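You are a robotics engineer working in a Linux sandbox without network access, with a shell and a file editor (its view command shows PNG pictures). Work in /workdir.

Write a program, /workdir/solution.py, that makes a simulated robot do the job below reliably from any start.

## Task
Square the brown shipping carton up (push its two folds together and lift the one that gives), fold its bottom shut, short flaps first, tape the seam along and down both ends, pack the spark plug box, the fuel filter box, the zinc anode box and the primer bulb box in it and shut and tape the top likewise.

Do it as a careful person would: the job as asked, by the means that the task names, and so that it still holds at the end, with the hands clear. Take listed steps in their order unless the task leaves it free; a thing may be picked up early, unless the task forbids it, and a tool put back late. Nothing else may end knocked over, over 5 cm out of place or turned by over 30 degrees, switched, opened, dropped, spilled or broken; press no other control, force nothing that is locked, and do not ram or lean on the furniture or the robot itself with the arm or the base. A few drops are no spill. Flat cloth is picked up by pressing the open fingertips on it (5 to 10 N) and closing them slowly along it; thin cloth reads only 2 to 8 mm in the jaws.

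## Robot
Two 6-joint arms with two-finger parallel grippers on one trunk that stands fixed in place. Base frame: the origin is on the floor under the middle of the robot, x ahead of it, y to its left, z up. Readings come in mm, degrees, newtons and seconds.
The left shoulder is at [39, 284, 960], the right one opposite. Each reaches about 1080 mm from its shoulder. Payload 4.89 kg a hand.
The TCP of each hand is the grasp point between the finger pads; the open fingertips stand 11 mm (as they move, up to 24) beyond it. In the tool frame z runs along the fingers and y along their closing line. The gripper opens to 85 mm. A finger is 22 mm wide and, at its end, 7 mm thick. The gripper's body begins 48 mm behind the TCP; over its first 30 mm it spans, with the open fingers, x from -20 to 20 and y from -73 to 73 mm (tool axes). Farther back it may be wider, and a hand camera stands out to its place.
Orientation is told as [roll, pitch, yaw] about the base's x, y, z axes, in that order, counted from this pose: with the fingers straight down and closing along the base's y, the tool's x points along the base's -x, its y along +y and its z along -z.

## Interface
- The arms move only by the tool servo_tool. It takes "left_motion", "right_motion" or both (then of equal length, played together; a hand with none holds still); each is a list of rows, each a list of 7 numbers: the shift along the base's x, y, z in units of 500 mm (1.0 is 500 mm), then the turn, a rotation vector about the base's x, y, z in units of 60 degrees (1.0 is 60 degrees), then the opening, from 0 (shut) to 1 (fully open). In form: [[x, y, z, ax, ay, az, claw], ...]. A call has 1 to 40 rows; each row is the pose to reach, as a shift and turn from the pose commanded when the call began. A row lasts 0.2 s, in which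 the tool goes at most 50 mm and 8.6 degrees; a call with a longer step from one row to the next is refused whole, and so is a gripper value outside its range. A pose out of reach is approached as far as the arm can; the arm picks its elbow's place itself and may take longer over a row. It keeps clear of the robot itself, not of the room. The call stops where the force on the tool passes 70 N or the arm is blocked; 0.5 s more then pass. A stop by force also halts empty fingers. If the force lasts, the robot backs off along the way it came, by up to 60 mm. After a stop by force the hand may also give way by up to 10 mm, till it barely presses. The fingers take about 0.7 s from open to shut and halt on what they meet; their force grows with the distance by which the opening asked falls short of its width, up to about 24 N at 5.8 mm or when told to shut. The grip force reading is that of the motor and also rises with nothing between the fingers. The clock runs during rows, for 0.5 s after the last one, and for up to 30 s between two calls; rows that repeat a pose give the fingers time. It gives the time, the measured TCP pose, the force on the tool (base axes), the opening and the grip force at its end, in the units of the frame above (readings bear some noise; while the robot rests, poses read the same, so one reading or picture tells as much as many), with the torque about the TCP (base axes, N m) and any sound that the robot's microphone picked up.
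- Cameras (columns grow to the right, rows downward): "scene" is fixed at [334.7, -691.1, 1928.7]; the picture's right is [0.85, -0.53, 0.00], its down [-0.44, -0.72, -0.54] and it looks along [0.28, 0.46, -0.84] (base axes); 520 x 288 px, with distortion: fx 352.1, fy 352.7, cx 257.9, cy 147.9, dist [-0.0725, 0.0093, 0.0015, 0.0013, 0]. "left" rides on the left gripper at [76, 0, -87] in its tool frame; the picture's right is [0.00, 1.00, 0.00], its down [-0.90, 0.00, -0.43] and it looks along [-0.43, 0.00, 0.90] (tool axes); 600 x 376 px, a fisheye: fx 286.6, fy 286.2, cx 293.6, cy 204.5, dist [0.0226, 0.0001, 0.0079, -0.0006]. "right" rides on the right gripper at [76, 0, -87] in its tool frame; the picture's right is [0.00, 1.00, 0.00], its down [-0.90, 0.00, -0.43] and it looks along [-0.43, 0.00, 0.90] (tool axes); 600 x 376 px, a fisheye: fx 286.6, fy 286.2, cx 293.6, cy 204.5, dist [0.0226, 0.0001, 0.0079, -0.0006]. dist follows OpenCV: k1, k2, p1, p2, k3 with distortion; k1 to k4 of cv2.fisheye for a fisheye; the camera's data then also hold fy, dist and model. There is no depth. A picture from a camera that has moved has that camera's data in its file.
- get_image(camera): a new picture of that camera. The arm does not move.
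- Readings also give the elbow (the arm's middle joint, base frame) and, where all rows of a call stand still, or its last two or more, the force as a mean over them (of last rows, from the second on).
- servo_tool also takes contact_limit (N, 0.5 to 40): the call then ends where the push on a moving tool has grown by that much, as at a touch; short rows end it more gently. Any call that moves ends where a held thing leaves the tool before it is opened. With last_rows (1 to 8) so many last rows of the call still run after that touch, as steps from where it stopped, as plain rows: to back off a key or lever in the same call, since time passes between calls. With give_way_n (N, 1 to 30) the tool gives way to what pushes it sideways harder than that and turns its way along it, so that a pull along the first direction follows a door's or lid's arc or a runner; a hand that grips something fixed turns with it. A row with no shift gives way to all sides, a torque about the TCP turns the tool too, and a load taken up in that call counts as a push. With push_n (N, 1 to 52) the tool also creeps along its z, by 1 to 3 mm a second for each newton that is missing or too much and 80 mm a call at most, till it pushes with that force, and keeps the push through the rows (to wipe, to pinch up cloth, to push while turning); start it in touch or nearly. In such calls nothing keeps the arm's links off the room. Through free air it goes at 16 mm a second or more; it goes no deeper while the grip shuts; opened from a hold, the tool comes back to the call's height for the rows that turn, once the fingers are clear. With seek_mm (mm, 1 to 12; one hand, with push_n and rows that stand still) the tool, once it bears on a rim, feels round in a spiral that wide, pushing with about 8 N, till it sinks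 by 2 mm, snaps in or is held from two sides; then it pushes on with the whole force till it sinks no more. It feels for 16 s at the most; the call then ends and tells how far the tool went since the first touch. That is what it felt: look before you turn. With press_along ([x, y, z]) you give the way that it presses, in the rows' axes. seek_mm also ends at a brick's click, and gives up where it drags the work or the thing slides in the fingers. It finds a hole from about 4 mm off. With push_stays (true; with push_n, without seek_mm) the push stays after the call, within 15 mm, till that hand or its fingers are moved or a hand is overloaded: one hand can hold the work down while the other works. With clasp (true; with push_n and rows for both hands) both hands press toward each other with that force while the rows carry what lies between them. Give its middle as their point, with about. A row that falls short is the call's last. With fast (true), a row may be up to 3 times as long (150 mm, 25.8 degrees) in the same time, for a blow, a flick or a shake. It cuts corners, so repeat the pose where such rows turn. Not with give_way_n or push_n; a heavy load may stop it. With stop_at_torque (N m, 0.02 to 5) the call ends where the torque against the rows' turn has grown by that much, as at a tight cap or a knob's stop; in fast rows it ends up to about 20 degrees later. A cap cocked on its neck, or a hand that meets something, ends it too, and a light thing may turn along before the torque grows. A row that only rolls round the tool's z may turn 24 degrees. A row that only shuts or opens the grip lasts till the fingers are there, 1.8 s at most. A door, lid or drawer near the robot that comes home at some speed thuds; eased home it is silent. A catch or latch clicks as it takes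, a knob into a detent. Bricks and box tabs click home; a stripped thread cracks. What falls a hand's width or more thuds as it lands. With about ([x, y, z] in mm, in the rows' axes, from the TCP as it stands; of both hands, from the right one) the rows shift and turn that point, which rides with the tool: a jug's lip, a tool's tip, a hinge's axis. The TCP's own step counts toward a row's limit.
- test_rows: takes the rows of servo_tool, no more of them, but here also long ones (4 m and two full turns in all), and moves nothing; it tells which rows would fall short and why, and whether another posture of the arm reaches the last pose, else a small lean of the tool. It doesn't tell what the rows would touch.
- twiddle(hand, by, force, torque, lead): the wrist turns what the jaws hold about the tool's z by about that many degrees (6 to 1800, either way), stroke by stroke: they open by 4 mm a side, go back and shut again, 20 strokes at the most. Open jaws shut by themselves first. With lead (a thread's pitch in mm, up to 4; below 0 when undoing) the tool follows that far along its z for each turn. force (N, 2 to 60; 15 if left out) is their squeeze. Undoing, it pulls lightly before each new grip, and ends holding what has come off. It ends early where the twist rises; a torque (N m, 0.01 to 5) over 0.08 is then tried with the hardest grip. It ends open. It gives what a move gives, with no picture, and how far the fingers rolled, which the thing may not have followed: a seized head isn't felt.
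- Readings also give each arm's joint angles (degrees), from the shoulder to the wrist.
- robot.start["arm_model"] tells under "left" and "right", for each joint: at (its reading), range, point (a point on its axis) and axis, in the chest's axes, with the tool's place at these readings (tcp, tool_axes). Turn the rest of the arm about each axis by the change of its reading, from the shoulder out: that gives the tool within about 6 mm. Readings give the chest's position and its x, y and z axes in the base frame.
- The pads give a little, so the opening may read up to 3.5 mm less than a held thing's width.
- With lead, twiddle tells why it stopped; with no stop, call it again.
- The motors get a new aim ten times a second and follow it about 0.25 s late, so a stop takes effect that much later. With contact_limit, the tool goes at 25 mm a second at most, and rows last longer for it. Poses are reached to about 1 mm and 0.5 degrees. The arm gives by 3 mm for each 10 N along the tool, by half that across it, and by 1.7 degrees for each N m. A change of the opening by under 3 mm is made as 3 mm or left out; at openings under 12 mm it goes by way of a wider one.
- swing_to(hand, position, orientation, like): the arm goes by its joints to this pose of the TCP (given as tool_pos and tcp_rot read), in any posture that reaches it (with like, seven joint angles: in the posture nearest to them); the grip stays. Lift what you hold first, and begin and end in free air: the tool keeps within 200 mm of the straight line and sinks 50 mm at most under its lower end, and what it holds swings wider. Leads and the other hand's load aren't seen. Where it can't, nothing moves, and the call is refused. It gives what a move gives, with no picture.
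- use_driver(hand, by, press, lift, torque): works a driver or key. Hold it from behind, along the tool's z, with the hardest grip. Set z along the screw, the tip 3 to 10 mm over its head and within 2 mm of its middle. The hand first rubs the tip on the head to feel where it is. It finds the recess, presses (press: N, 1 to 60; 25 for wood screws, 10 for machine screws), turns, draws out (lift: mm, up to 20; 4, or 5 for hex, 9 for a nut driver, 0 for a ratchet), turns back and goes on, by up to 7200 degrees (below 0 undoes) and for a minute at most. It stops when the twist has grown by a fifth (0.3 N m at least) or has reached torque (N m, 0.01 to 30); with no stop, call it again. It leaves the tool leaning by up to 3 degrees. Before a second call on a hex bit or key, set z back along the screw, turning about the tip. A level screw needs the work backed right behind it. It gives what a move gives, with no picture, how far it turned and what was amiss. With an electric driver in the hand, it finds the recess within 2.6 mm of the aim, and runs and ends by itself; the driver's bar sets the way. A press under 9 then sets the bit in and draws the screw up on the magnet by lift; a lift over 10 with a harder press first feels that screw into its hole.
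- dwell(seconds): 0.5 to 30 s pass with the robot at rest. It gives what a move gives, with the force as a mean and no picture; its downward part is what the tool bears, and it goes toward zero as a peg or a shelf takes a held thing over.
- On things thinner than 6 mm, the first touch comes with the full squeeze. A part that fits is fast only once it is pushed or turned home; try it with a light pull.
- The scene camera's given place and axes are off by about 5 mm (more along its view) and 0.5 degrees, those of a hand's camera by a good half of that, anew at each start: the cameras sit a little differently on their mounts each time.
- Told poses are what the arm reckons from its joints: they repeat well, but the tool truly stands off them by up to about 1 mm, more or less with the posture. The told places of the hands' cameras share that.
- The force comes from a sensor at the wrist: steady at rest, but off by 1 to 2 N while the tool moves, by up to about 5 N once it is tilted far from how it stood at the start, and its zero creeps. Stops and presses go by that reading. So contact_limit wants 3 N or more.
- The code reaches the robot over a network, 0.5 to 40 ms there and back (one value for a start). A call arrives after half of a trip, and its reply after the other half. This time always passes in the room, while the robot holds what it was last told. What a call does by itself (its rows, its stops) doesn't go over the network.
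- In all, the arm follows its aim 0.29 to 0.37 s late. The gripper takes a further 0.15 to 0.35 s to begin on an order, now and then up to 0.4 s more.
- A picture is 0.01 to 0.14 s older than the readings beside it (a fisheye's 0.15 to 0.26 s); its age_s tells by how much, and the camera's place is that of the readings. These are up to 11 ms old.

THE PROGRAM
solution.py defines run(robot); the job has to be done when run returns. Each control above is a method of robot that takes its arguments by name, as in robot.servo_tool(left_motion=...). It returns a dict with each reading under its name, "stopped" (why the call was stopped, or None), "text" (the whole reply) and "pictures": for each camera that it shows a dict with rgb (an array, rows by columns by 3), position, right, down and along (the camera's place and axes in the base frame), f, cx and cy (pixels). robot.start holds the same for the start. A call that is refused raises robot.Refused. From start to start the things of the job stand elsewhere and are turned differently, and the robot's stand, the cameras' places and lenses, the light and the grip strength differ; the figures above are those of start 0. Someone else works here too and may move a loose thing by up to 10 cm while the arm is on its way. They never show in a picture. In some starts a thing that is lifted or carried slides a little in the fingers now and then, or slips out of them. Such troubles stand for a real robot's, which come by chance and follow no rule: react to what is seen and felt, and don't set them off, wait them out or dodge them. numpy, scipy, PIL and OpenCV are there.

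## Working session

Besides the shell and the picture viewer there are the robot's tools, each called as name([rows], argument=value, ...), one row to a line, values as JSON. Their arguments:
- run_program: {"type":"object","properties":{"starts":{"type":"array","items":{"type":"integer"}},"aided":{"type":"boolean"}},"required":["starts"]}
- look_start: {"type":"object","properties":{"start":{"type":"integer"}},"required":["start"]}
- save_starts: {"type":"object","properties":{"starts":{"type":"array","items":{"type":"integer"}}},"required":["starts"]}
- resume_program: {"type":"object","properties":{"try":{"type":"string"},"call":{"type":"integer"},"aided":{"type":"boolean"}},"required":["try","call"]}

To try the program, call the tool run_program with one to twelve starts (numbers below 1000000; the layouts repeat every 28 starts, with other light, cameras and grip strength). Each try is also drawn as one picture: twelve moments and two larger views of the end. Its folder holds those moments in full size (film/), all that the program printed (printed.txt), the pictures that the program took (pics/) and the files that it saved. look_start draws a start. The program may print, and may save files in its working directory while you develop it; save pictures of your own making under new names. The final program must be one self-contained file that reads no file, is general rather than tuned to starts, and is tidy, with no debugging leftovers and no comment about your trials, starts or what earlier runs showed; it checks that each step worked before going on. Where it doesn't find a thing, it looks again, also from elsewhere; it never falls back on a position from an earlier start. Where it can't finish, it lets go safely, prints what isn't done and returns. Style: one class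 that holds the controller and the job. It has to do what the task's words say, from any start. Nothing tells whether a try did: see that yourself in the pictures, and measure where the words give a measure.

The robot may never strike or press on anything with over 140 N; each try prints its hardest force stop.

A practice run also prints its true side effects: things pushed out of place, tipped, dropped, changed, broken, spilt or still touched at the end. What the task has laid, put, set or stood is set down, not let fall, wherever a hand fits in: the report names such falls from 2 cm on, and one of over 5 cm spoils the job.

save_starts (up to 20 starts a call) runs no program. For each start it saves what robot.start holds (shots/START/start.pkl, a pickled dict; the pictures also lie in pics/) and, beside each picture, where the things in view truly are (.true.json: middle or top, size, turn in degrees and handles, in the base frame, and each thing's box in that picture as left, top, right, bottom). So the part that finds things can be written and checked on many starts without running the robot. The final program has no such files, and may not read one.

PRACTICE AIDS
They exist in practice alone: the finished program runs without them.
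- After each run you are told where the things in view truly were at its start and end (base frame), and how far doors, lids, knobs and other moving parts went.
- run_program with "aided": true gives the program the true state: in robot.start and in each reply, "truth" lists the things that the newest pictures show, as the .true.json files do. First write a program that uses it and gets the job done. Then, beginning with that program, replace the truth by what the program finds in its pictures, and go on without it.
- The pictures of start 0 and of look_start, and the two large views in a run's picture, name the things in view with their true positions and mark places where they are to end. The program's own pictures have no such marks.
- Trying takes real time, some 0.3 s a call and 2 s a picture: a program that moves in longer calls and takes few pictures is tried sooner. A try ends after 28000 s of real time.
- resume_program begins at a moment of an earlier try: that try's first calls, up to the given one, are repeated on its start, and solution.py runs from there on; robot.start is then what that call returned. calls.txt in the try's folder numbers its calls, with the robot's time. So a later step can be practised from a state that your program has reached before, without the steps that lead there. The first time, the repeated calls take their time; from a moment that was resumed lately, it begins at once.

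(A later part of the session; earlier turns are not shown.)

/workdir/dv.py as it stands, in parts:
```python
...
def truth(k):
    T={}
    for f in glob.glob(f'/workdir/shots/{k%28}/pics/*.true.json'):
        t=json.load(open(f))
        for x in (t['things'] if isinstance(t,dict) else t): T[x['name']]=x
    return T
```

```bash
cd /workdir && tail -n 75 runs/014_start20/solution.py && cat runs/014_start20/printed.txt | head -80; cat dv.py show.sh; cat t7.py
```

```text
        for k in range(1,n+1):
            q,ok=s.ik(x+(p-x)*k/n,Rot.from_rotvec(rv*k/n).as_matrix()@Q,q)
            if not ok: return q,False
        return q,True
CAMP=V(76,0,-87); CAMR=np.array([[0,1,0],[-.9026,0,-.4304],[-.4304,0,.9026]]).T
def lookat(target,az,el,dist,spin=0):
    along=V(np.cos(np.radians(el))*np.cos(np.radians(az)),np.cos(np.radians(el))*np.sin(np.radians(az)),-np.sin(np.radians(el)))
    right=V(-np.sin(np.radians(az)),np.cos(np.radians(az)),0)
    right=rot(along,spin)@right
    Rc=np.column_stack([right,np.cross(along,right),along]); R=Rot.from_matrix(Rc@CAMR.T).as_matrix()
    return np.array(target,float)-along*dist-R@CAMP,R
class Cam:
    def __init__(s,p):
        s.rgb=p['rgb']; s.pos=V(*p['position']); s.R=np.array([p['right'],p['down'],p['along']],float)
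        s.f=V(p['f'],p.get('fy',p['f'])); s.c=V(p['cx'],p['cy']); s.k=V(*p['dist']); s.fish=p['model']=='fisheye'
        s.K=np.array([[s.f[0],0,s.c[0]],[0,s.f[1],s.c[1]],[0,0,1]])
    def px(s,P):
        X=(np.asarray(P,float)-s.pos)@s.R.T; k=s.k
        if s.fish:
            r=np.hypot(X[...,0],X[...,1])+1e-9; t=np.arctan2(r,X[...,2]); t2=t*t
            d=t*(1+t2*(k[0]+t2*(k[1]+t2*(k[2]+t2*k[3]))))
            return X[...,:2]*(d/r)[...,None]*s.f+s.c
        x=X[...,0]/X[...,2]; y=X[...,1]/X[...,2]; r2=np.minimum(x*x+y*y,2); g=1+r2*(k[0]+r2*(k[1]+r2*k[4]))
        return np.stack([x*g+2*k[2]*x*y+k[3]*(r2+2*x*x),y*g+k[2]*(r2+2*y*y)+2*k[3]*x*y],-1)*s.f+s.c
    def ray(s,uv):
        uv=np.asarray(uv,float); a=uv.reshape(-1,1,2)
        n=(cv2.fisheye.undistortPoints(a,s.K,s.k) if s.fish else cv2.undistortPoints(a,s.K,s.k)).reshape(-1,2)
        d=np.c_[n,np.ones(len(n))]@s.R
        return (d/np.linalg.norm(d,axis=1)[:,None]).reshape(uv.shape[:-1]+(3,))
    def hit(s,uv,z):
        d=s.ray(uv); return s.pos+d*((z-s.pos[2])/d[...,2])[...,None]
    def ortho(s,o,ex,ey,nx,ny,res=1):
        g=np.asarray(o,float)+np.arange(nx)[None,:,None]*res*np.asarray(ex,float)+np.arange(ny)[:,None,None]*res*np.asarray(ey,float)
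        m=s.px(g).astype(np.float32)
        return cv2.remap(s.rgb,m[...,0],m[...,1],cv2.INTER_CUBIC)
def run(robot):
    b=B(robot)
    c=V(760,-45,740); ex=V(1,0,0); ey=V(0,1,0); ez=V(0,0,1)
    aL,aR=12,25
    RL=rot(ex,-aL)@R0; RR=rot(ex,aR)@R0
    def tcpL(e): return e-23*RL[:,2]+7*RL[:,1]
    def tcpR(e): return e-23*RR[:,2]-7*RR[:,1]
    c=V(745,-45,740)
    eL=c+ey*119; eR=c-ey*269
    b.go(left=(tcpL(eL+ez*60),RL,0),right=(tcpR(eR+ez*60),RR,0),hold=3)
    b.go(left=(tcpL(eL+ez*15),),right=(tcpR(eR+ez*20),))
    b.mv('left',tcpL(eL-5*ez),contact_limit=4,step=2); zl=b.pose('left')[0][2]
    b.mv('right',tcpR(eR-5*ez),contact_limit=4,step=2); zr=b.pose('right')[0][2]
    print('table',zl,zr,'exp',tcpL(eL+ez*2.9)[2],tcpR(eR+ez*5.9)[2])
    b.pic('scene')
    W=lambda: b.truth['brown shipping carton left wall']['now']
    hl,hr=0,3.5
    pl=tcpL(eL); pl[2]=zl+hl; pr=tcpR(eR); pr[2]=zr+hr
    b.go(left=(pl,),right=(pr,))
    b.go(left=(pl-ey*13,),right=(pr+ey*13,),step=3,hold=1); b.st('in')
    b.go(right=(b.cmd['right'][0]+ez*25+ey,),step=4,hold=1); b.st('lift')
    for k in range(12):
        b.go(left=(b.cmd['left'][0]-ey*2,),right=(b.cmd['right'][0]+ey*2,),step=3,hold=2)
        b.st(f'{W()}')
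        if W()>6 or b.force('right')[1]<-55: break
    H=V(745,-45-110,743.5)
    def eAt(th,pre,dy=0):
        t=np.radians(th); return H+ey*dy+(150-pre)*(-ey*np.cos(t)+ez*np.sin(t))
    def tl(a,y):
        R=rot(ex,-a)@R0; e=V(745,y,741+14*np.sin(np.radians(a))); return (e-23*R[:,2]+7*R[:,1],R)
    for th,a in [(20,20),(30,35),(45,50),(60,50),(75,50),(90,50),(100,50),(110,50),(118,50)]:
        b.go(left=tl(a,63),right=(tcpR(eAt(th,5)),),step=8,hold=2); b.st(f'{th}')
    b.pic('scene','a2')
    for th in [110,100,90,80,70,60,50,40,30]:
        b.go(right=(tcpR(eAt(th,5)),),step=8,hold=2); b.st(f'{th}')
        if th==80: 
            b.pic('right','a3'); b.pic('left','a1')
    for th in [45,60,75,90]:
        b.go(right=(tcpR(eAt(th,5)),),step=8)
    b.mv('right',b.cmd['right'][0]+ez*30,hold=5); b.st('released'); b.pic('scene','a4')
table 764.3 763.5 exp 763.9420129811532 763.7867512696581
in L 746,75,765 F 1.0,5.5,1.4 R 745,-319,767 F -0.6,-5.9,-0.8 | 775,-45,742 -90.0 0 W 2 B(l,r,f,b) 0,-,0,0 T 0,-,0,0
lift L 746,74,765 F 1.1,5.3,1.2 R 746,-317,792 F -0.4,-5.9,-1.7 | 775,-45,749 -90.0 4 W 2 B(l,r,f,b) 0,-,0,0 T 0,-,0,0
2.0 L 746,74,765 F -0.1,10.5,1.8 R 746,-318,793 F -0.2,-9.5,-1.1 | 776,-45,749 -90.0 4 W 2 B(l,r,f,b) 0,-,0,0 T 0,-,0,0
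12.1 L 746,73,765 F 0.5,12.2,1.9 R 746,-316,793 F -0.3,-11.9,-0.6 | 776,-46,742 -90.0 0 W 12 B(l,r,f,b) 0,-,0,0 T 0,-,0,0
20 L 745,80,764 F 0.8,6.4,-1.4 R 745,-309,811 F -0.4,-7.7,-0.4 | 775,-42,746 -90.0 2 W 14 B(l,r,f,b) 0,-,0,0 T 0,-,0,0
30 L 745,84,763 F 1.0,4.3,-1.4 R 745,-299,834 F -0.4,-6.3,-0.2 | 775,-43,744 -90.0 1 W 29 B(l,r,f,b) 0,-,0,0 T 0,-,0,0
45 L 745,88,760 F 0.9,4.2,-0.8 R 745,-276,865 F -0.2,-5.9,1.3 | 775,-43,745 -90.0 2 W 45 B(l,r,f,b) 0,-,0,0 T 0,-,0,0
60 L 745,88,761 F 0.5,4.9,-1.1 R 745,-246,890 F -0.7,-7.4,4.7 | 775,-43,745 -90.0 2 W 60 B(l,r,f,b) 0,-,0,0 T 0,-,0,0
75 L 745,88,761 F 0.7,6.2,-0.7 R 746,-211,906 F -0.5,-6.2,7.8 | 775,-44,745 -90.0 2 W 76 B(l,r,f,b) 0,-,0,0 T 0,-,0,0
90 L 745,88,761 F 0.7,4.3,-0.8 R 746,-172,912 F -0.9,-2.7,10.8 | 776,-46,746 -90.0 2 W 92 B(l,r,f,b) 0,-,0,0 T 0,-,0,0
100 L 745,86,761 F 0.7,0.0,-0.8 R 745,-146,904 F -0.8,-1.9,-0.8 | 775,-52,742 -90.0 0 W 103 B(l,r,f,b) 0,-,0,0 T 0,-,0,0
110 L 745,87,762 F 0.2,5.3,-0.9 R 746,-124,898 F -0.2,-8.1,-0.5 | 775,-76,756 -90.0 1 W 124 B(l,r,f,b) 0,-,0,0 T 0,-,0,0
118 L 746,88,762 F 1.0,6.6,-0.8 R 745,-106,889 F -0.6,-8.7,-0.9 | 769,-85,755 -91.0 6 W 135 B(l,r,f,b) -0,-,0,0 T 0,-,1,0
110 L 745,86,761 F 0.9,-0.5,-0.7 R 745,-121,899 F -0.9,-0.8,1.8 | 774,-76,745 -91.0 2 W 121 B(l,r,f,b) -0,-,0,0 T 0,0,1,0
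100 L 745,86,761 F 1.1,-1.3,0.4 R 745,-146,904 F -0.5,-0.7,-0.7 | 774,-77,742 -91.0 0 W 112 B(l,r,f,b) -0,-,0,0 T 0,0,1,0
90 L 745,86,761 F 0.9,-1.1,0.4 R 745,-171,906 F -0.2,-0.8,-0.9 | 774,-77,742 -91.0 0 W 103 B(l,r,f,b) -0,-,0,0 T 0,0,1,0
80 L 745,86,761 F 1.0,-1.1,0.2 R 745,-196,904 F -0.9,-0.7,-0.9 | 774,-77,742 -91.0 0 W 94 B(l,r,f,b) -0,-,0,0 T 0,0,1,0
70 L 745,86,761 F 1.0,-1.2,0.7 R 745,-221,897 F -0.1,-0.3,-0.6 | 774,-77,742 -91.0 0 W 84 B(l,r,f,b) -0,-0,0,0 T 0,0,1,0
60 L 745,86,761 F 0.9,-1.2,0.4 R 745,-244,887 F -0.7,-0.6,-0.7 | 774,-77,742 -91.0 0 W 78 B(l,r,f,b) -0,-0,0,0 T 0,0,1,0
50 L 745,86,761 F 1.0,-1.3,0.3 R 745,-265,872 F -0.7,0.0,-0.6 | 774,-77,742 -91.0 0 W 78 B(l,r,f,b) -0,-0,0,0 T 0,0,1,0
40 L 745,86,761 F 0.6,-1.2,0.4 R 745,-282,854 F -0.3,-0.6,-0.6 | 774,-77,742 -91.0 0 W 78 B(l,r,f,b) -0,-0,0,0 T 0,0,1,0
30 L 745,86,761 F 1.0,-1.3,0.2 R 745,-297,834 F -0.5,-0.8,-1.1 | 774,-77,742 -91.0 0 W 78 B(l,r,f,b) -0,-0,0,0 T 0,0,1,0
released L 745,86,761 F 0.9,-1.0,0.5 R 745,-171,936 F -0.6,-0.7,-1.3 | 775,-51,742 -92.0 0 W 78 B(l,r,f,b) -0,-0,0,0 T 0,0,1,0
import json,glob,cv2,pickle,numpy as np
def load(f):
    p=json.load(open(f[:-4]+'.json')); p['rgb']=cv2.imread(f)[:,:,::-1].copy(); return p
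def truth(k):
    T={}
    for f in glob.glob(f'/workdir/shots/{k%28}/pics/*.true.json'):
        t=json.load(open(f))
        for x in (t['things'] if isinstance(t,dict) else t): T[x['name']]=x
    return T
#!/bin/bash
# show.sh cols scale files...
d=$(ls -d /workdir/runs/* | tail -1); cd $d; echo $d; date; c=$1; s=$2; shift; shift; python3 /workdir/tile.py /workdir/v/t.png $c $s $@
import time
from dv import *
exec(open('src/a_head.py').read()+'class P:\n    def pose(s,h): return POSE\n'+open('src/c_see.py').read())
np.set_printoptions(precision=1,suppress=True)
CAMR=np.array([[0,1,0],[-.9026,0,-.4304],[-.4304,0,.9026]]).T
_l=load
def load(f):
    global POSE
    v=_l(f); v['position']=vec(*v['position']); R=np.array([v['right'],v['down'],v['along']]).T@CAMR.T; POSE=(v['position']-R@CAMERA,R); return v
def err(pl,t,per=180): return '%5.1f,%5.1f,%5.1f'%(*(pl[0][:2]-t['centre'][:2]),wrap(heading(pl[1][:,0])-t['yaw'],per))
for k in (1,4,5,9,10,13,23,24):
  T=truth(k); s=P(); s.white={}; s.gun=None; s.aside={}
  for n,h in (('003_right','right'),('002_left','left')):
    t0=time.time(); v=s.develop(h,load(f'runs/028_start{k}/pics/{n}.png')); s.edge=s.find_table_edge(v); o=['%2d'%k,h[0],s.edge,'%.1f'%s.aside[h]]
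    if h=='right':
        g=s.find_gun(v); o.append('gun '+(err(g,T['red tape gun'],360) if 'red tape gun' in T else str(g[0][:2])+'%.0f'%heading(g[1][:,0])))
    f=s.find_flat_carton(v); y={1:-67,4:-129,5:-84,9:-79,10:-120,13:-65,23:-9,24:-134}[k]+180
    o.append('flat '+(err(f,dict(centre=vec(*T['brown shipping carton back wall']['centre'])+75*level(y),yaw=y),360) if f else 'none'))
    if h=='left':
      for b in BOXES:
        r=s.find_box(v,b); o.append(b[:4]+' '+(err(r[0],T[b])+('' if r[1]==BOXES[b][1] else '!') if r else 'none'))
    print(*o,'%.1fs'%(time.time()-t0))
  for n in ('006_left','009_left','010_right'):
    f=f'runs/028_start{k}/pics/{n}.png'
    if not glob.glob(f): continue
    v=s.develop(n[4:],load(f))
    if 'left' in n:
        b=min(BOXES,key=lambda b:np.linalg.norm(vec(*T[b]['centre'])[:2]-(v['position']+200*vec(*v['along']))[:2]))
        r=s.find_box(v,b); e=r[0][0]-T[b]['centre']; print('      hover',b[:4],err(r[0],T[b]),'cam right %.1f'%(e@v['right']),r[1])
    else:
        g,q=align(v,gun_model(v),s.gun,10); print('      hover gun',err(g,T['red tape gun'],360),q,(g[0]+g[1]@GUN_GRIP-T['red tape gun']['centre']-turn(UP,T['red tape gun']['yaw'])@GUN_GRIP)@g[1])
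```

```bash
cd /workdir && ls runs; cat solution.py | tail -60; cat runs/022_start20/printed.txt | head -60
```

```text
002_start1
004_start0
005_start20
006_start20
007_start20
008_start20
009_start20
010_start20
011_start20
012_start20
013_start20
014_start20
015_start20
016_start20
017_start20
018_start20
019_start20
020_start20
021_start20
022_start20
023_start20
024_start20
025_start20
026_start20
027_start20
028_start1
028_start10
028_start13
028_start23
028_start24
028_start4
028_start5
028_start9
        Q=frame(-r*np.cos(le)-a*np.sin(le),a)
        return (P(90,-75,dz)+r*58-n*1.7-Q[:,2]*back,Q,cl)
    b.go(left=L(90,0,110,.5)); b.go(left=pin(0,75,.5)); b.go(left=pin(0,0,.5),step=20); b.mv('left',c=0,hold=2); b.st('pinched'); print(b.last['left_grip_width'])
    b.play({'left':[pin(0,dz=-2),pin(0,dz=-3)]+[pin(t,dz=-3) for t in range(4,21,4)]}); b.st('pf20')
    b.play({'left':[pin(t,dz=-3) for t in range(25,46,5)]}); b.st('pf45'); b.pic('scene','f1')
    b.go(right=R(0,5,75,1)); b.st('right up')
    b.play({'left':[pin(t,dz=-2) for t in range(50,61,5)]}); b.st('pf60')
    def Rp(t): d,h=arc(t,48,3.5); return R(-20,-75+d-11,h,1)
    b.go(right=(Rp(60)[0]+ez*45,)); b.go(right=Rp(60),step=15); b.st('on flap')
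    b.go(left=pin(60,0,.3),hold=1); b.go(left=pin(60,70,.3)); b.st('released')
    b.play({'right':[Rp(t) for t in range(65,86,5)]}); b.st('r85')
    b.mv('right',*Rp(100),contact_limit=5,step=3); p,Q=b.pose('right'); z0=p[2]-11-zr; b.mv('right',p-ez*6); b.st('held1'); print('top',z0); b.pic('scene','f2')
    o=.58; half=o*42.5
    def Lp(t): d,h=arc(t,48,3.5); return L(60,75-d-half,h+6.3,o)
    b.go(left=L(110,60,120,o)); b.go(left=(Lp(-10)[0]+ez*60,)); b.go(left=Lp(-10))
    b.play({'left':[Lp(t) for t in range(-5,31,5)]}); b.st('l30')
    b.play({'left':[Lp(t) for t in range(35,86,5)]}); b.st('l85')
    b.mv('left',*L(60,2,-5,o),contact_limit=5,step=3); p,Q=b.pose('left'); b.mv('left',p-ez*4); b.st('held2')
    b.go(right=R(-20,-38,120,1)); b.pic('scene','f4'); b.st('alone')
class Gun:
    def __init__(s,b,be=48.6,g=(-54.3,-18,3.5)):
        s.b=b; be=np.radians(be); u,v,w=np.eye(3)
        s.Rrel=frame(u*np.sin(be)-w*np.cos(be),u*np.cos(be)+w*np.sin(be)).T; s.prel=s.Rrel@(ROLLER-V(*g))
    def at(s,roller,ph,az):
        t=np.radians(ph); m=ax(az); u=-ez*np.cos(t)+m*np.sin(t); v=-ez*np.sin(t)-m*np.cos(t)
        R=np.column_stack([u,v,np.cross(u,v)])@s.Rrel.T
        return (roller-R@s.prel,R,0)
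    def roller(s):
        p,R=s.b.pose('right'); return p+R@s.prel
def pickgun(b,gc,yaw):
    G=rot(ez,yaw); u,v,w=G.T; be=np.radians(45); g=gc+G@V(-55,-18,0)
    Rg=frame(u*np.sin(be)-w*np.cos(be),u*np.cos(be)+w*np.sin(be))
    b.mv('right',V(680,-450,1080)); b.mv('right',R=rpy(0,0,-60)); b.mv('right',g+ez*90,Rg,0.6); b.mv('right',g,hold=1); b.mv('right',c=0,hold=3)
    b.mv('right',g+ez*80,step=15)
    b.mv('right',V(620,-480,1080),rpy(0,0,-160))
    for a in (-80,0,60): b.mv('right',V(620,-480,1080),rpy(0,0,a))
def calib(b):
    from scipy.optimize import least_squares
    b.pic('right'); p,R=b.pose('right'); t=b.truth['red tape gun']
    def f(x):
        g=Gun(b,x[0],(x[1],-18,x[2])); G=R@g.Rrel; o=p-G@V(x[1],-18,x[2])
        return np.r_[o-t['centre'],o+G@V(-93.5,-18,0)-t['handles'][0],3*(np.degrees(np.arccos(G[2,2]))-t['tilt'])]
    x=least_squares(f,[45,-55,0]).x; print('calib',x); return Gun(b,x[0],(x[1],-18,x[2]))
def run(robot):
    b=B(robot); out={}
    def pic(cam,name):
        p=b.pic(cam); out[name]=dict(p); out[name]['truth']=dict(b.truth)
    Rs=rpy(0,-6,0)
    b.go(left=(V(610,130,1260)-Rs@CAMP,Rs,1),right=(V(610,-420,1260)-Rs@CAMP,Rs,1),step=48,hold=1)
    pic('left','L'); pic('right','R'); pic('scene','S')
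    t=b.truth['red tape gun']; gc=V(*t['centre']); G=rot(ez,t['yaw']); u,v,w=G.T; be=np.radians(45); g=gc+G@V(-55,-18,0)
    Rg=frame(u*np.sin(be)-w*np.cos(be),u*np.cos(be)+w*np.sin(be))
    bs=[b.truth[n+' box'] for n in('spark plug','fuel filter','zinc anode','primer bulb') if n+' box' in b.truth]
    bs=[x for x in bs if np.hypot(x['centre'][0]-60,x['centre'][1]-420)<890]
    hov=lambda x:(V(*x['centre'][:2],880),rpy(0,0,(x['yaw']+115)%180-115),.8)
    b.go(left=hov(bs[0]),right=(V(680,-450,1080),rpy(0,0,-60)),step=48,hold=1); pic('left','B0')
    b.go(left=hov(bs[-1]),right=(g+ez*130,Rg,.6),step=48,hold=1); pic('left','B1'); pic('right','G0')
    b.mv('right',g,hold=1); pic('right','G1'); b.mv('right',c=0,hold=2); pic('right','G2'); out['grip']=b.pose('right')
    b.mv('right',g+ez*60,step=15,hold=1); pic('right','G3'); out['lift']=b.pose('right')
    pickle.dump(out,open('views.pkl','wb'))
pinched L 750,-53,975 F 1.2,0.2,-0.3 R 760,-170,922 F 0.5,-0.2,4.4 | 704,-224,866 -44.0 90 W 89 B(l,r,f,b) 93,93,0,-0 T 0,0,1,1
3.5
pf20 L 736,-66,972 F 3.0,2.2,4.0 R 760,-170,922 F -1.7,0.0,5.0 | 704,-224,866 -44.0 90 W 89 B(l,r,f,b) 93,93,0,19 T 0,0,1,1
pf45 L 721,-82,958 F 2.9,3.2,4.2 R 760,-170,922 F -1.0,0.7,4.6 | 705,-224,866 -44.0 90 W 89 B(l,r,f,b) 93,93,0,44 T 0,0,1,1
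right up L 721,-82,958 F 2.4,2.5,4.1 R 757,-174,1000 F -0.7,0.5,0.0 | 704,-224,866 -44.0 90 W 89 B(l,r,f,b) 86,87,0,44 T 0,0,1,1
pf60 L 714,-89,947 F 2.1,3.5,1.6 R 757,-174,1000 F -0.5,0.4,-0.4 | 704,-225,866 -44.0 90 W 89 B(l,r,f,b) 87,88,0,59 T 0,0,1,0
on flap L 714,-89,946 F 2.2,2.9,1.0 R 807,-152,953 F 0.0,0.1,3.0 | 704,-224,866 -44.0 90 W 89 B(l,r,f,b) 87,88,0,60 T 0,0,1,0
released L 648,-81,971 F 2.1,2.6,-2.0 R 807,-151,955 F 1.3,0.5,5.1 | 704,-225,866 -44.0 90 W 89 B(l,r,f,b) 87,88,0,57 T 0,0,2,-0
r85 L 649,-82,971 F 2.2,2.6,-1.9 R 802,-157,936 F 0.4,-0.6,6.4 | 704,-225,866 -44.0 90 W 89 B(l,r,f,b) 89,89,0,82 T 0,0,2,-0
held1 L 649,-82,971 F 1.8,2.6,-1.9 R 802,-157,929 F -0.8,-0.7,11.5 | 704,-224,866 -44.0 90 W 89 B(l,r,f,b) 90,90,0,90 T 0,0,1,1
top 3.2000000000000455
SHORT left [ 665.4 -164.4 1046.6] [ 652.5 -150.8 1049.4]
l30 L 687,-142,986 F -4.4,-4.1,2.6 R 802,-156,929 F 3.5,4.0,10.3 | 707,-220,866 -45.0 90 W 90 B(l,r,f,b) 90,90,17,90 T 0,0,-0,3
l85 L 708,-122,952 F 1.3,0.6,5.9 R 801,-157,929 F -0.1,0.2,11.1 | 706,-221,866 -46.0 90 W 90 B(l,r,f,b) 90,90,77,90 T 0,0,0,2
held2 L 708,-122,942 F 0.6,0.8,6.8 R 802,-157,930 F -0.8,-0.5,3.7 | 706,-221,866 -46.0 90 W 90 B(l,r,f,b) 90,90,89,90 T 0,0,1,1
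alone L 708,-122,942 F 0.3,2.4,7.8 R 800,-157,1051 F -0.3,0.3,-0.3 | 706,-221,866 -46.0 90 W 90 B(l,r,f,b) 90,90,89,90 T 0,0,1,1
 t 140.2 stop None
    l [707.6, -121.9, 942.4] [0.0, -35.3, -44.6] F [0.3, 2.4, 7.8] M [-0.1, 0.16, -0.16] g 49.7 1.2 q [28, 40, 0, 80, 155, 80, -13]
    r [800.4, -157.2, 1051.0] [0.0, -0.5, 45.5] F [-0.3, 0.3, -0.3] M [-0.04, -0.06, 0.0] g 85.0 0.0 q [9, 41, 0, 46, 88, 89, -35]
(array([ 761., -167.,  917.]), np.float64(134.59365376669098))
```

View /workdir/start0/pics/000_scene.png

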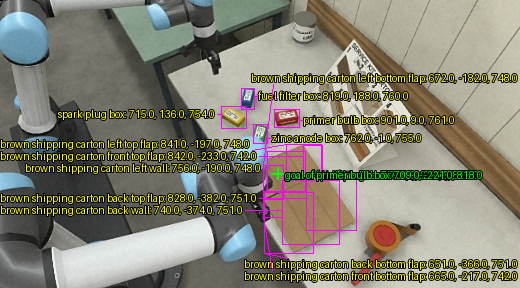

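```bash
cd /workdir && cat > t9.py <<'E'
from dv import *
for k in range(28):
    T=truth(k)
    g=lambda n: '%4d,%4d,%4d'%(*T[n]['centre'][:2],T[n]['yaw']) if n in T else '   -           '
    others=[n for n in T if 'carton' not in n and ' box' not in n and 'gun' not in n]
    print('%2d'%k,'bw',g('brown shipping carton back wall'),'gun',g('red tape gun'),'|',*[g(n+' box')+' ' for n in('spark plug','fuel filter','zinc anode','primer bulb')],others)
T=truth(20)
for n,t in T.items(): print(n,{k:v for k,v in t.items() if k not in('name','box')})
E
python3 t9.py
```

```text
Traceback (most recent call last):
  File "/workdir/t9.py", line 6, in <module>
    print('%2d'%k,'bw',g('brown shipping carton back wall'),'gun',g('red tape gun'),'|',*[g(n+' box')+' ' for n in('spark plug','fuel filter','zinc anode','primer bulb')],others)
                       ~^^^^^^^^^^^^^^^^^^^^^^^^^^^^^^^^^^^
  File "/workdir/t9.py", line 4, in <lambda>
    g=lambda n: '%4d,%4d,%4d'%(*T[n]['centre'][:2],T[n]['yaw']) if n in T else '   -           '
                                                   ~~~~^^^^^^^
KeyError: 'yaw'
```

```bash
cd /workdir && ls runs/027_start20 runs/028_start1 && cat runs/026_start20/printed.txt | cut -c1-150 | head -50; cat runs/027_start20/printed.txt | cut -c1-150 | head -50
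```

```text
runs/027_start20:
calls.txt
film
film.png
pics
printed.txt
solution.py
t2.pkl
t2.png
t3.pkl
t3.png
t5.pkl
t5.png
t6.pkl
t6.png
t7.pkl
t7.png

runs/028_start1:
calls.txt
film
film.png
pics
printed.txt
solution.py
views.pkl
calib [ 45.8 -54.7   0.6]
 [-125.5  -60.   -90.    35. ] F [-5.8  0.1] e [-1.6  0. ] 22.0
 [-125.5  -60.   -90.    35. ] F [-4.  0.] e [-1.5  0. ] 22.0
 [-125.5  -30.   -90.    35. ] F [-3.5 -0.5] e [-1.1  0. ] 22.0
   heard: rip  [-125.5   -5.   -90.    35. ] F [-3.7  0.5] e [-0.8  0. ] 22.0
 [-124.9   -0.6  -75.    35. ] F [-1.6  1.3] e [ 0.3 -0.3] 22.0
 [-123.2    3.5  -60.    35. ] F [-0.6 -0.2] e [ 1.1 -0.8] 22.0
 [-120.5    7.   -45.    35. ] F [-0.5  0.4] e [ 1.6 -1.2] 22.0
 [-117.     9.7  -30.    35. ] F [-3.1  1.7] e [ 1.7 -1.4] 22.0
   heard: rip  [-112.9   11.4  -15.    35. ] F [-3.8  3.3] e [ 1.7 -1.4] 22.0
 [-108.5   12.     0.    35. ] F [-1.3  6. ] e [1.7 0.3] 22.0
 [-95.  12.   0.  35.] F [-0.8  3.3] e [ 1.7 -0.3] 22.0
   heard: rip  [-40.   12.    0.   17.5] F [0.3 1.2] e [ 1.7 -1.6] 22.0
   heard: rip  [10. 12.  0.  0.] F [-0.2  2.8] e [ 1.7 -1.9] 22.0
STOPPED stopped in row 1 (left hand): the held thing left the tool; the commanded pose is now the measured one
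side L 796,-106,943 F -1.3,-0.5,9.7 R 775,-183,1126 F -1.8,-0.8,-6.5 | 707,-221,866 -46.0 90 W 90 B(l,r,f,b) 90,90,90,90 T 0,0,0,-
   heard: rip  [ 40.  12.   0. -20.] F [0.7 4.2] e [ 1.7 -1.8] 22.0
   heard: rip  [ 70.  12.   0. -40.] F [0.3 7.1] e [ 1.7 -0.1] 22.0
   heard: rip  [100.  12.   0. -60.] F [0.5 6.5] e [1.7 2.3] 22.0
 [108.5  12.    0.  -60. ] F [ 1.4 -0.3] e [ 1.7 -0.6] 22.0
 [112.9  11.4  15.  -60. ] F [ 0.7 -0.6] e [ 1.2 -2.5] 22.0
 [117.    9.7  30.  -60. ] F [ 0.8 -0.3] e [ 0.6 -3.5] 22.0
 [120.5   7.   45.  -60. ] F [1.  0.1] e [ 0.1 -4. ] 22.0
 [123.2   3.5  60.  -60. ] F [ 1.1 -0.4] e [-0.5 -4.3] 22.0
 [124.9  -0.6  75.  -60. ] F [4.7 1.3] e [-0.1 -4.2] 22.0
 [125.5  -5.   90.  -60. ] F [ 4.3 -0.1] e [ 0.1 -4.2] 22.0
 [125.5 -15.   90.  -60. ] F [4.5 0.4] e [ 0.5 -4.2] 22.0
Traceback (most recent call last):
  File "solution.py", line 280, in run
    roll([(125.5,z,90,-60) for z in (-10,-15)]); roll([(125.5,z,90,-60) for z in range(-20,-41,5)]); roll([(125.5,z,90,-60) for z in range(-45,-61,5)]
                                                 ~~~~^^^^^^^^^^^^^^^^^^^^^^^^^^^^^^^^^^^^^^^^^^^^^^
  File "solution.py", line 261, in roll
    b.play({'right':rows+rows[-1:]})
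    ~~~~~~^^^^^^^^^^^^^^^^^^^^^^^^^^
  File "solution.py", line 34, in play
    paths={h:list(p)+[p[-1]]*(n-len(p)) for h,p in paths.items()}
                      ~^^^^
IndexError: list index out of range
   heard: rip  [125.5 -40.   90.  -60. ] F [4.8 0.3] e [ 1.1 -4.2] at [123.9 -41.7]
 [125.5 -60.   90.  -60. ] F [4.1 0.8] e [ 1.2 -4.2] at [124.  -60.8]
tilt [125.5 -60.   90.  -55. ] F [3.7 0. ] e [ 0.9 -4.2] at [123.7 -61.4]
tilt [125.5 -60.   90.  -50. ] F [ 3.7 -1. ] e [ 0.6 -4.2] at [123.4 -61.3]
tilt [125.5 -60.   90.  -45. ] F [ 3.7 -0.4] e [ 0.4 -4.2] at [122.9 -61.9]
   heard: snap tilt [125.5 -60.   90.  -40. ] F [ 6.6 -0.1] e [ 3.4 -4.2] at [123.9 -61.9]
tilt [125.5 -60.   90.  -35. ] F [9.6 4.4] e [10.5 -4.2] at [127.3 -59.9]
tilt [125.5 -60.   90.  -30. ] F [7.8 4.9] e [15.7 -4.2] at [132.1 -59. ]
pull 5 [5.4 4.6]
pull 10 [2.1 2.8]
pull 20 [-0.1 -0.2]
pull 40 [-0.9  0.4]
off [-0.2  0.2]
end L 797,-106,1034 F 0.6,-1.0,-0.2 R 518,79,1009 F -1.5,-0.1,-6.5 | 708,-222,866 -45.0 90 W 90 B(l,r,f,b) 90,90,90,90 T 0,0,0,2
calib [ 45.5 -54.9   0.7]
```

```bash
cd /workdir && sed -i "s/T\[n\]\['yaw'\])/T[n].get('yaw',999))/" t9.py && python3 t9.py | cut -c1-230
```

```text
 0 bw  740,-374, 999 gun    -            |  715, 136, -68   819, 188,-132   762,  -1,-135   901,   9, -19  []
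 1 bw  842,-232, 999 gun  835,-455,  15 |  656,  81,-169   654, 192,  12   763, 149, -86   893, 122,-168  []
 2 bw  799,-285, 999 gun    -            |  799, 163,-113   762, 292, -69   849,  45,-157   923, 169,  35  []
 3 bw  797,-373, 999 gun    -            |  802, 250,  41   865, 143, -90   754,   2,-111   992, -19,   0  []
 4 bw  796,-413, 999 gun    -            |  681,  80, -11   839, 106, -75   753, -25, 159   925, -24,   5  []
 5 bw  712,-426, 999 gun    -            |  660, -69, -69   757, 162, 151   759,  -4,  25   887, 115, 133  []
 6 bw  821,-361, 999 gun    -            |  729, -10,  92   957, 154,-145   850,  15, -95   984,  -2, -79  []
 7 bw  775,-345, 999 gun    -            |  712, 152,  -5   946,  28, -82   862, 147,-146   820, -14,-118  []
 8 bw  808,-342, 999 gun    -            |  647,  -5, 112   660, 210, 116   790,  -8,  70   923,  48,  93  []
 9 bw  911,-367, 999 gun 1009,-564,  12 |  797,  -5,-101   828,  83,-179   914,   2, -65  1014, 162, 103  []
10 bw  773,-202, 999 gun    -            |  669, 348,  60   749, 105,-161   732, 202, 119   904, 153, -60  []
11 bw  825,-195, 999 gun    -            |  794, 121,  87   978, 171,-100   868, 328,-104   730, 368,-177  []
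12 bw    -            gun    -            |  721,  14, 172   833, 143, -58   829,   1,-101   995,  79, 158  []
13 bw  797,-382, 999 gun  842,-683, -13 |  702, -21, -59   831,  96, -54   950,  32,  73   654, 147,  57  []
14 bw  774,-367, 999 gun    -            |  707,  -7,  90   879, 154, 121   739, 198, -43   869,  12,  12  []
15 bw  825,-245, 999 gun  844,-506,  10 |  670, 137,-101   805, 282,  24   763, 166, 162   932, 124,  -7  []
16 bw  874,-344, 999 gun    -            |  850,  27, -81   938, 127, 119   718, 159,  52   684,  -7,  56  []
17 bw  777,-218, 999 gun    -            |  705, 222,  43   877, 264, 112   843,  94,   9   976,  29,-114  []
18 bw  860,-337, 999 gun    -            |  713, -44, -87   826, 312,  26   817, 152,  30   869,  35,-142  []
19 bw  719,-332, 999 gun  760,-583,  11 |  713, 103, -32   685, 259, 172   789, 223,  17   861,  38, -10  []
20 bw  775,-195, 999 gun  794,-456,  10 |  653, 298,  78   782, 233, -82   946, 152, -36   643, 135,  31  []
21 bw  825,-302, 999 gun    -            |  758,  38,  30   778, 239,-159   887,  34,-101   986, 220, 133  []
22 bw  793,-244, 999 gun  839,-502, -11 |  802, 308,  88   708, 361, -26   765, 120,-111   974, 269, -61  []
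23 bw  894,-188, 999 gun  801,-428,  36 |  674, 195, -94   755, 340, 177   748, 106, -94   891,  60,  13  []
24 bw  811,-343, 999 gun    -            |  786,  12, 100   775, 220, 107   884,   6, 157   822, 114,  26  []
25 bw  835,-321, 999 gun  788,-511,  30 |  660, 153, -46   775, 189,-118   912, 170,  11   813,  44,-135  []
26 bw  690,-320, 999 gun    -            |  671, 159,-105   839, 160,-105   722,   6, 132   963,  30,  67  []
27 bw  812,-206, 999 gun  922,-457,   5 |  697, 230,-149   719, 121, 162   997, 259, 134   841, 196,  23  []
brown shipping carton {'centre': [775.0, -45.0, 742.0], 'size': [220.0, 101.0, 4.0], 'yaw': -90.0, 'tilt': 0, 'foot_top_z': [740.0, 743.0]}
spark plug box {'centre': [653.0, 298.0, 754.0], 'size': [92.0, 50.0, 28.0], 'yaw': 78.0, 'tilt': 0, 'foot_top_z': [740.0, 768.0]}
brown shipping carton inside {'top': [730.0, -45.0, 818.0], 'size': [208.0, 138.0], 'yaw': -90.0}
fuel filter box {'centre': [782.0, 233.0, 760.0], 'size': [80.0, 42.0, 40.0], 'yaw': -82.0, 'tilt': 0, 'foot_top_z': [740.0, 780.0]}
zinc anode box {'centre': [946.0, 152.0, 755.0], 'size': [75.0, 48.0, 30.0], 'yaw': -36.0, 'tilt': 0, 'foot_top_z': [740.0, 770.0]}
primer bulb box {'centre': [643.0, 135.0, 761.0], 'size': [90.0, 45.0, 42.0], 'yaw': 31.0, 'tilt': 0, 'foot_top_z': [740.0, 782.0]}
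brown shipping carton back bottom flap {'centre': [686.0, -195.0, 751.0], 'handles': [[656.0, -231.0, 751.0]], 'moves': 'turns', 'axis': [0.0, -1.0, 0.0], 'pivot': [724.0, -195.0, 751.0], 'now': 0.0, 'shut_open': [90.0, 0.0]}
brown shipping carton back wall {'centre': [775.0, -195.0, 751.0], 'moves': 'turns', 'axis': [-1.0, 0.0, 0.0], 'pivot': [775.0, -305.0, 749.0], 'now': 178.0, 'shut_open': [90.0, 0.0]}
brown shipping carton front bottom flap {'centre': [686.0, -45.0, 742.0], 'handles': [[656.0, -10.0, 742.0]], 'moves': 'turns', 'axis': [0.0, 1.0, 0.0], 'pivot': [724.0, -45.0, 742.0], 'now': 0.0, 'shut_open': [90.0, 0.0]}
brown shipping carton left bottom flap {'centre': [690.0, -10.0, 748.0], 'handles': [[660.0, -34.0, 749.0]], 'moves': 'turns', 'axis': [0.0, -1.0, 0.03], 'pivot': [728.0, -10.0, 748.0], 'now': 0.0, 'shut_open': [90.0, 0.0]}
brown shipping carton back top flap {'centre': [864.0, -195.0, 751.0], 'handles': [[894.0, -195.0, 751.0]], 'moves': 'turns', 'axis': [0.0, 1.0, 0.0], 'pivot': [826.0, -195.0, 751.0], 'now': 0.0, 'shut_open': [90.0, 0.0]}
brown shipping carton left wall {'centre': [775.0, -10.0, 748.0], 'moves': 'turns', 'axis': [-1.0, 0.0, 0.0], 'pivot': [775.0, -85.0, 749.0], 'now': 2.0, 'shut_open': [90.0, 0.0]}
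red tape gun {'centre': [794.0, -456.0, 769.0], 'size': [307.0, 125.0, 58.0], 'yaw': 10.0, 'tilt': 0, 'foot_top_z': [740.0, 798.0], 'handles': [[705.0, -490.0, 769.0]]}
brown shipping carton front top flap {'centre': [864.0, -45.0, 742.0], 'handles': [[894.0, -45.0, 742.0]], 'moves': 'turns', 'axis': [0.0, -1.0, 0.0], 'pivot': [826.0, -45.0, 742.0], 'now': 0.0, 'shut_open': [90.0, 0.0]}
brown shipping carton left top flap {'centre': [860.0, -10.0, 748.0], 'handles': [[890.0, -10.0, 748.0]], 'moves': 'turns', 'axis': [0.0, 1.0, -0.03], 'pivot': [822.0, -10.0, 748.0], 'now': 0.0, 'shut_open': [90.0, 0.0]}
```

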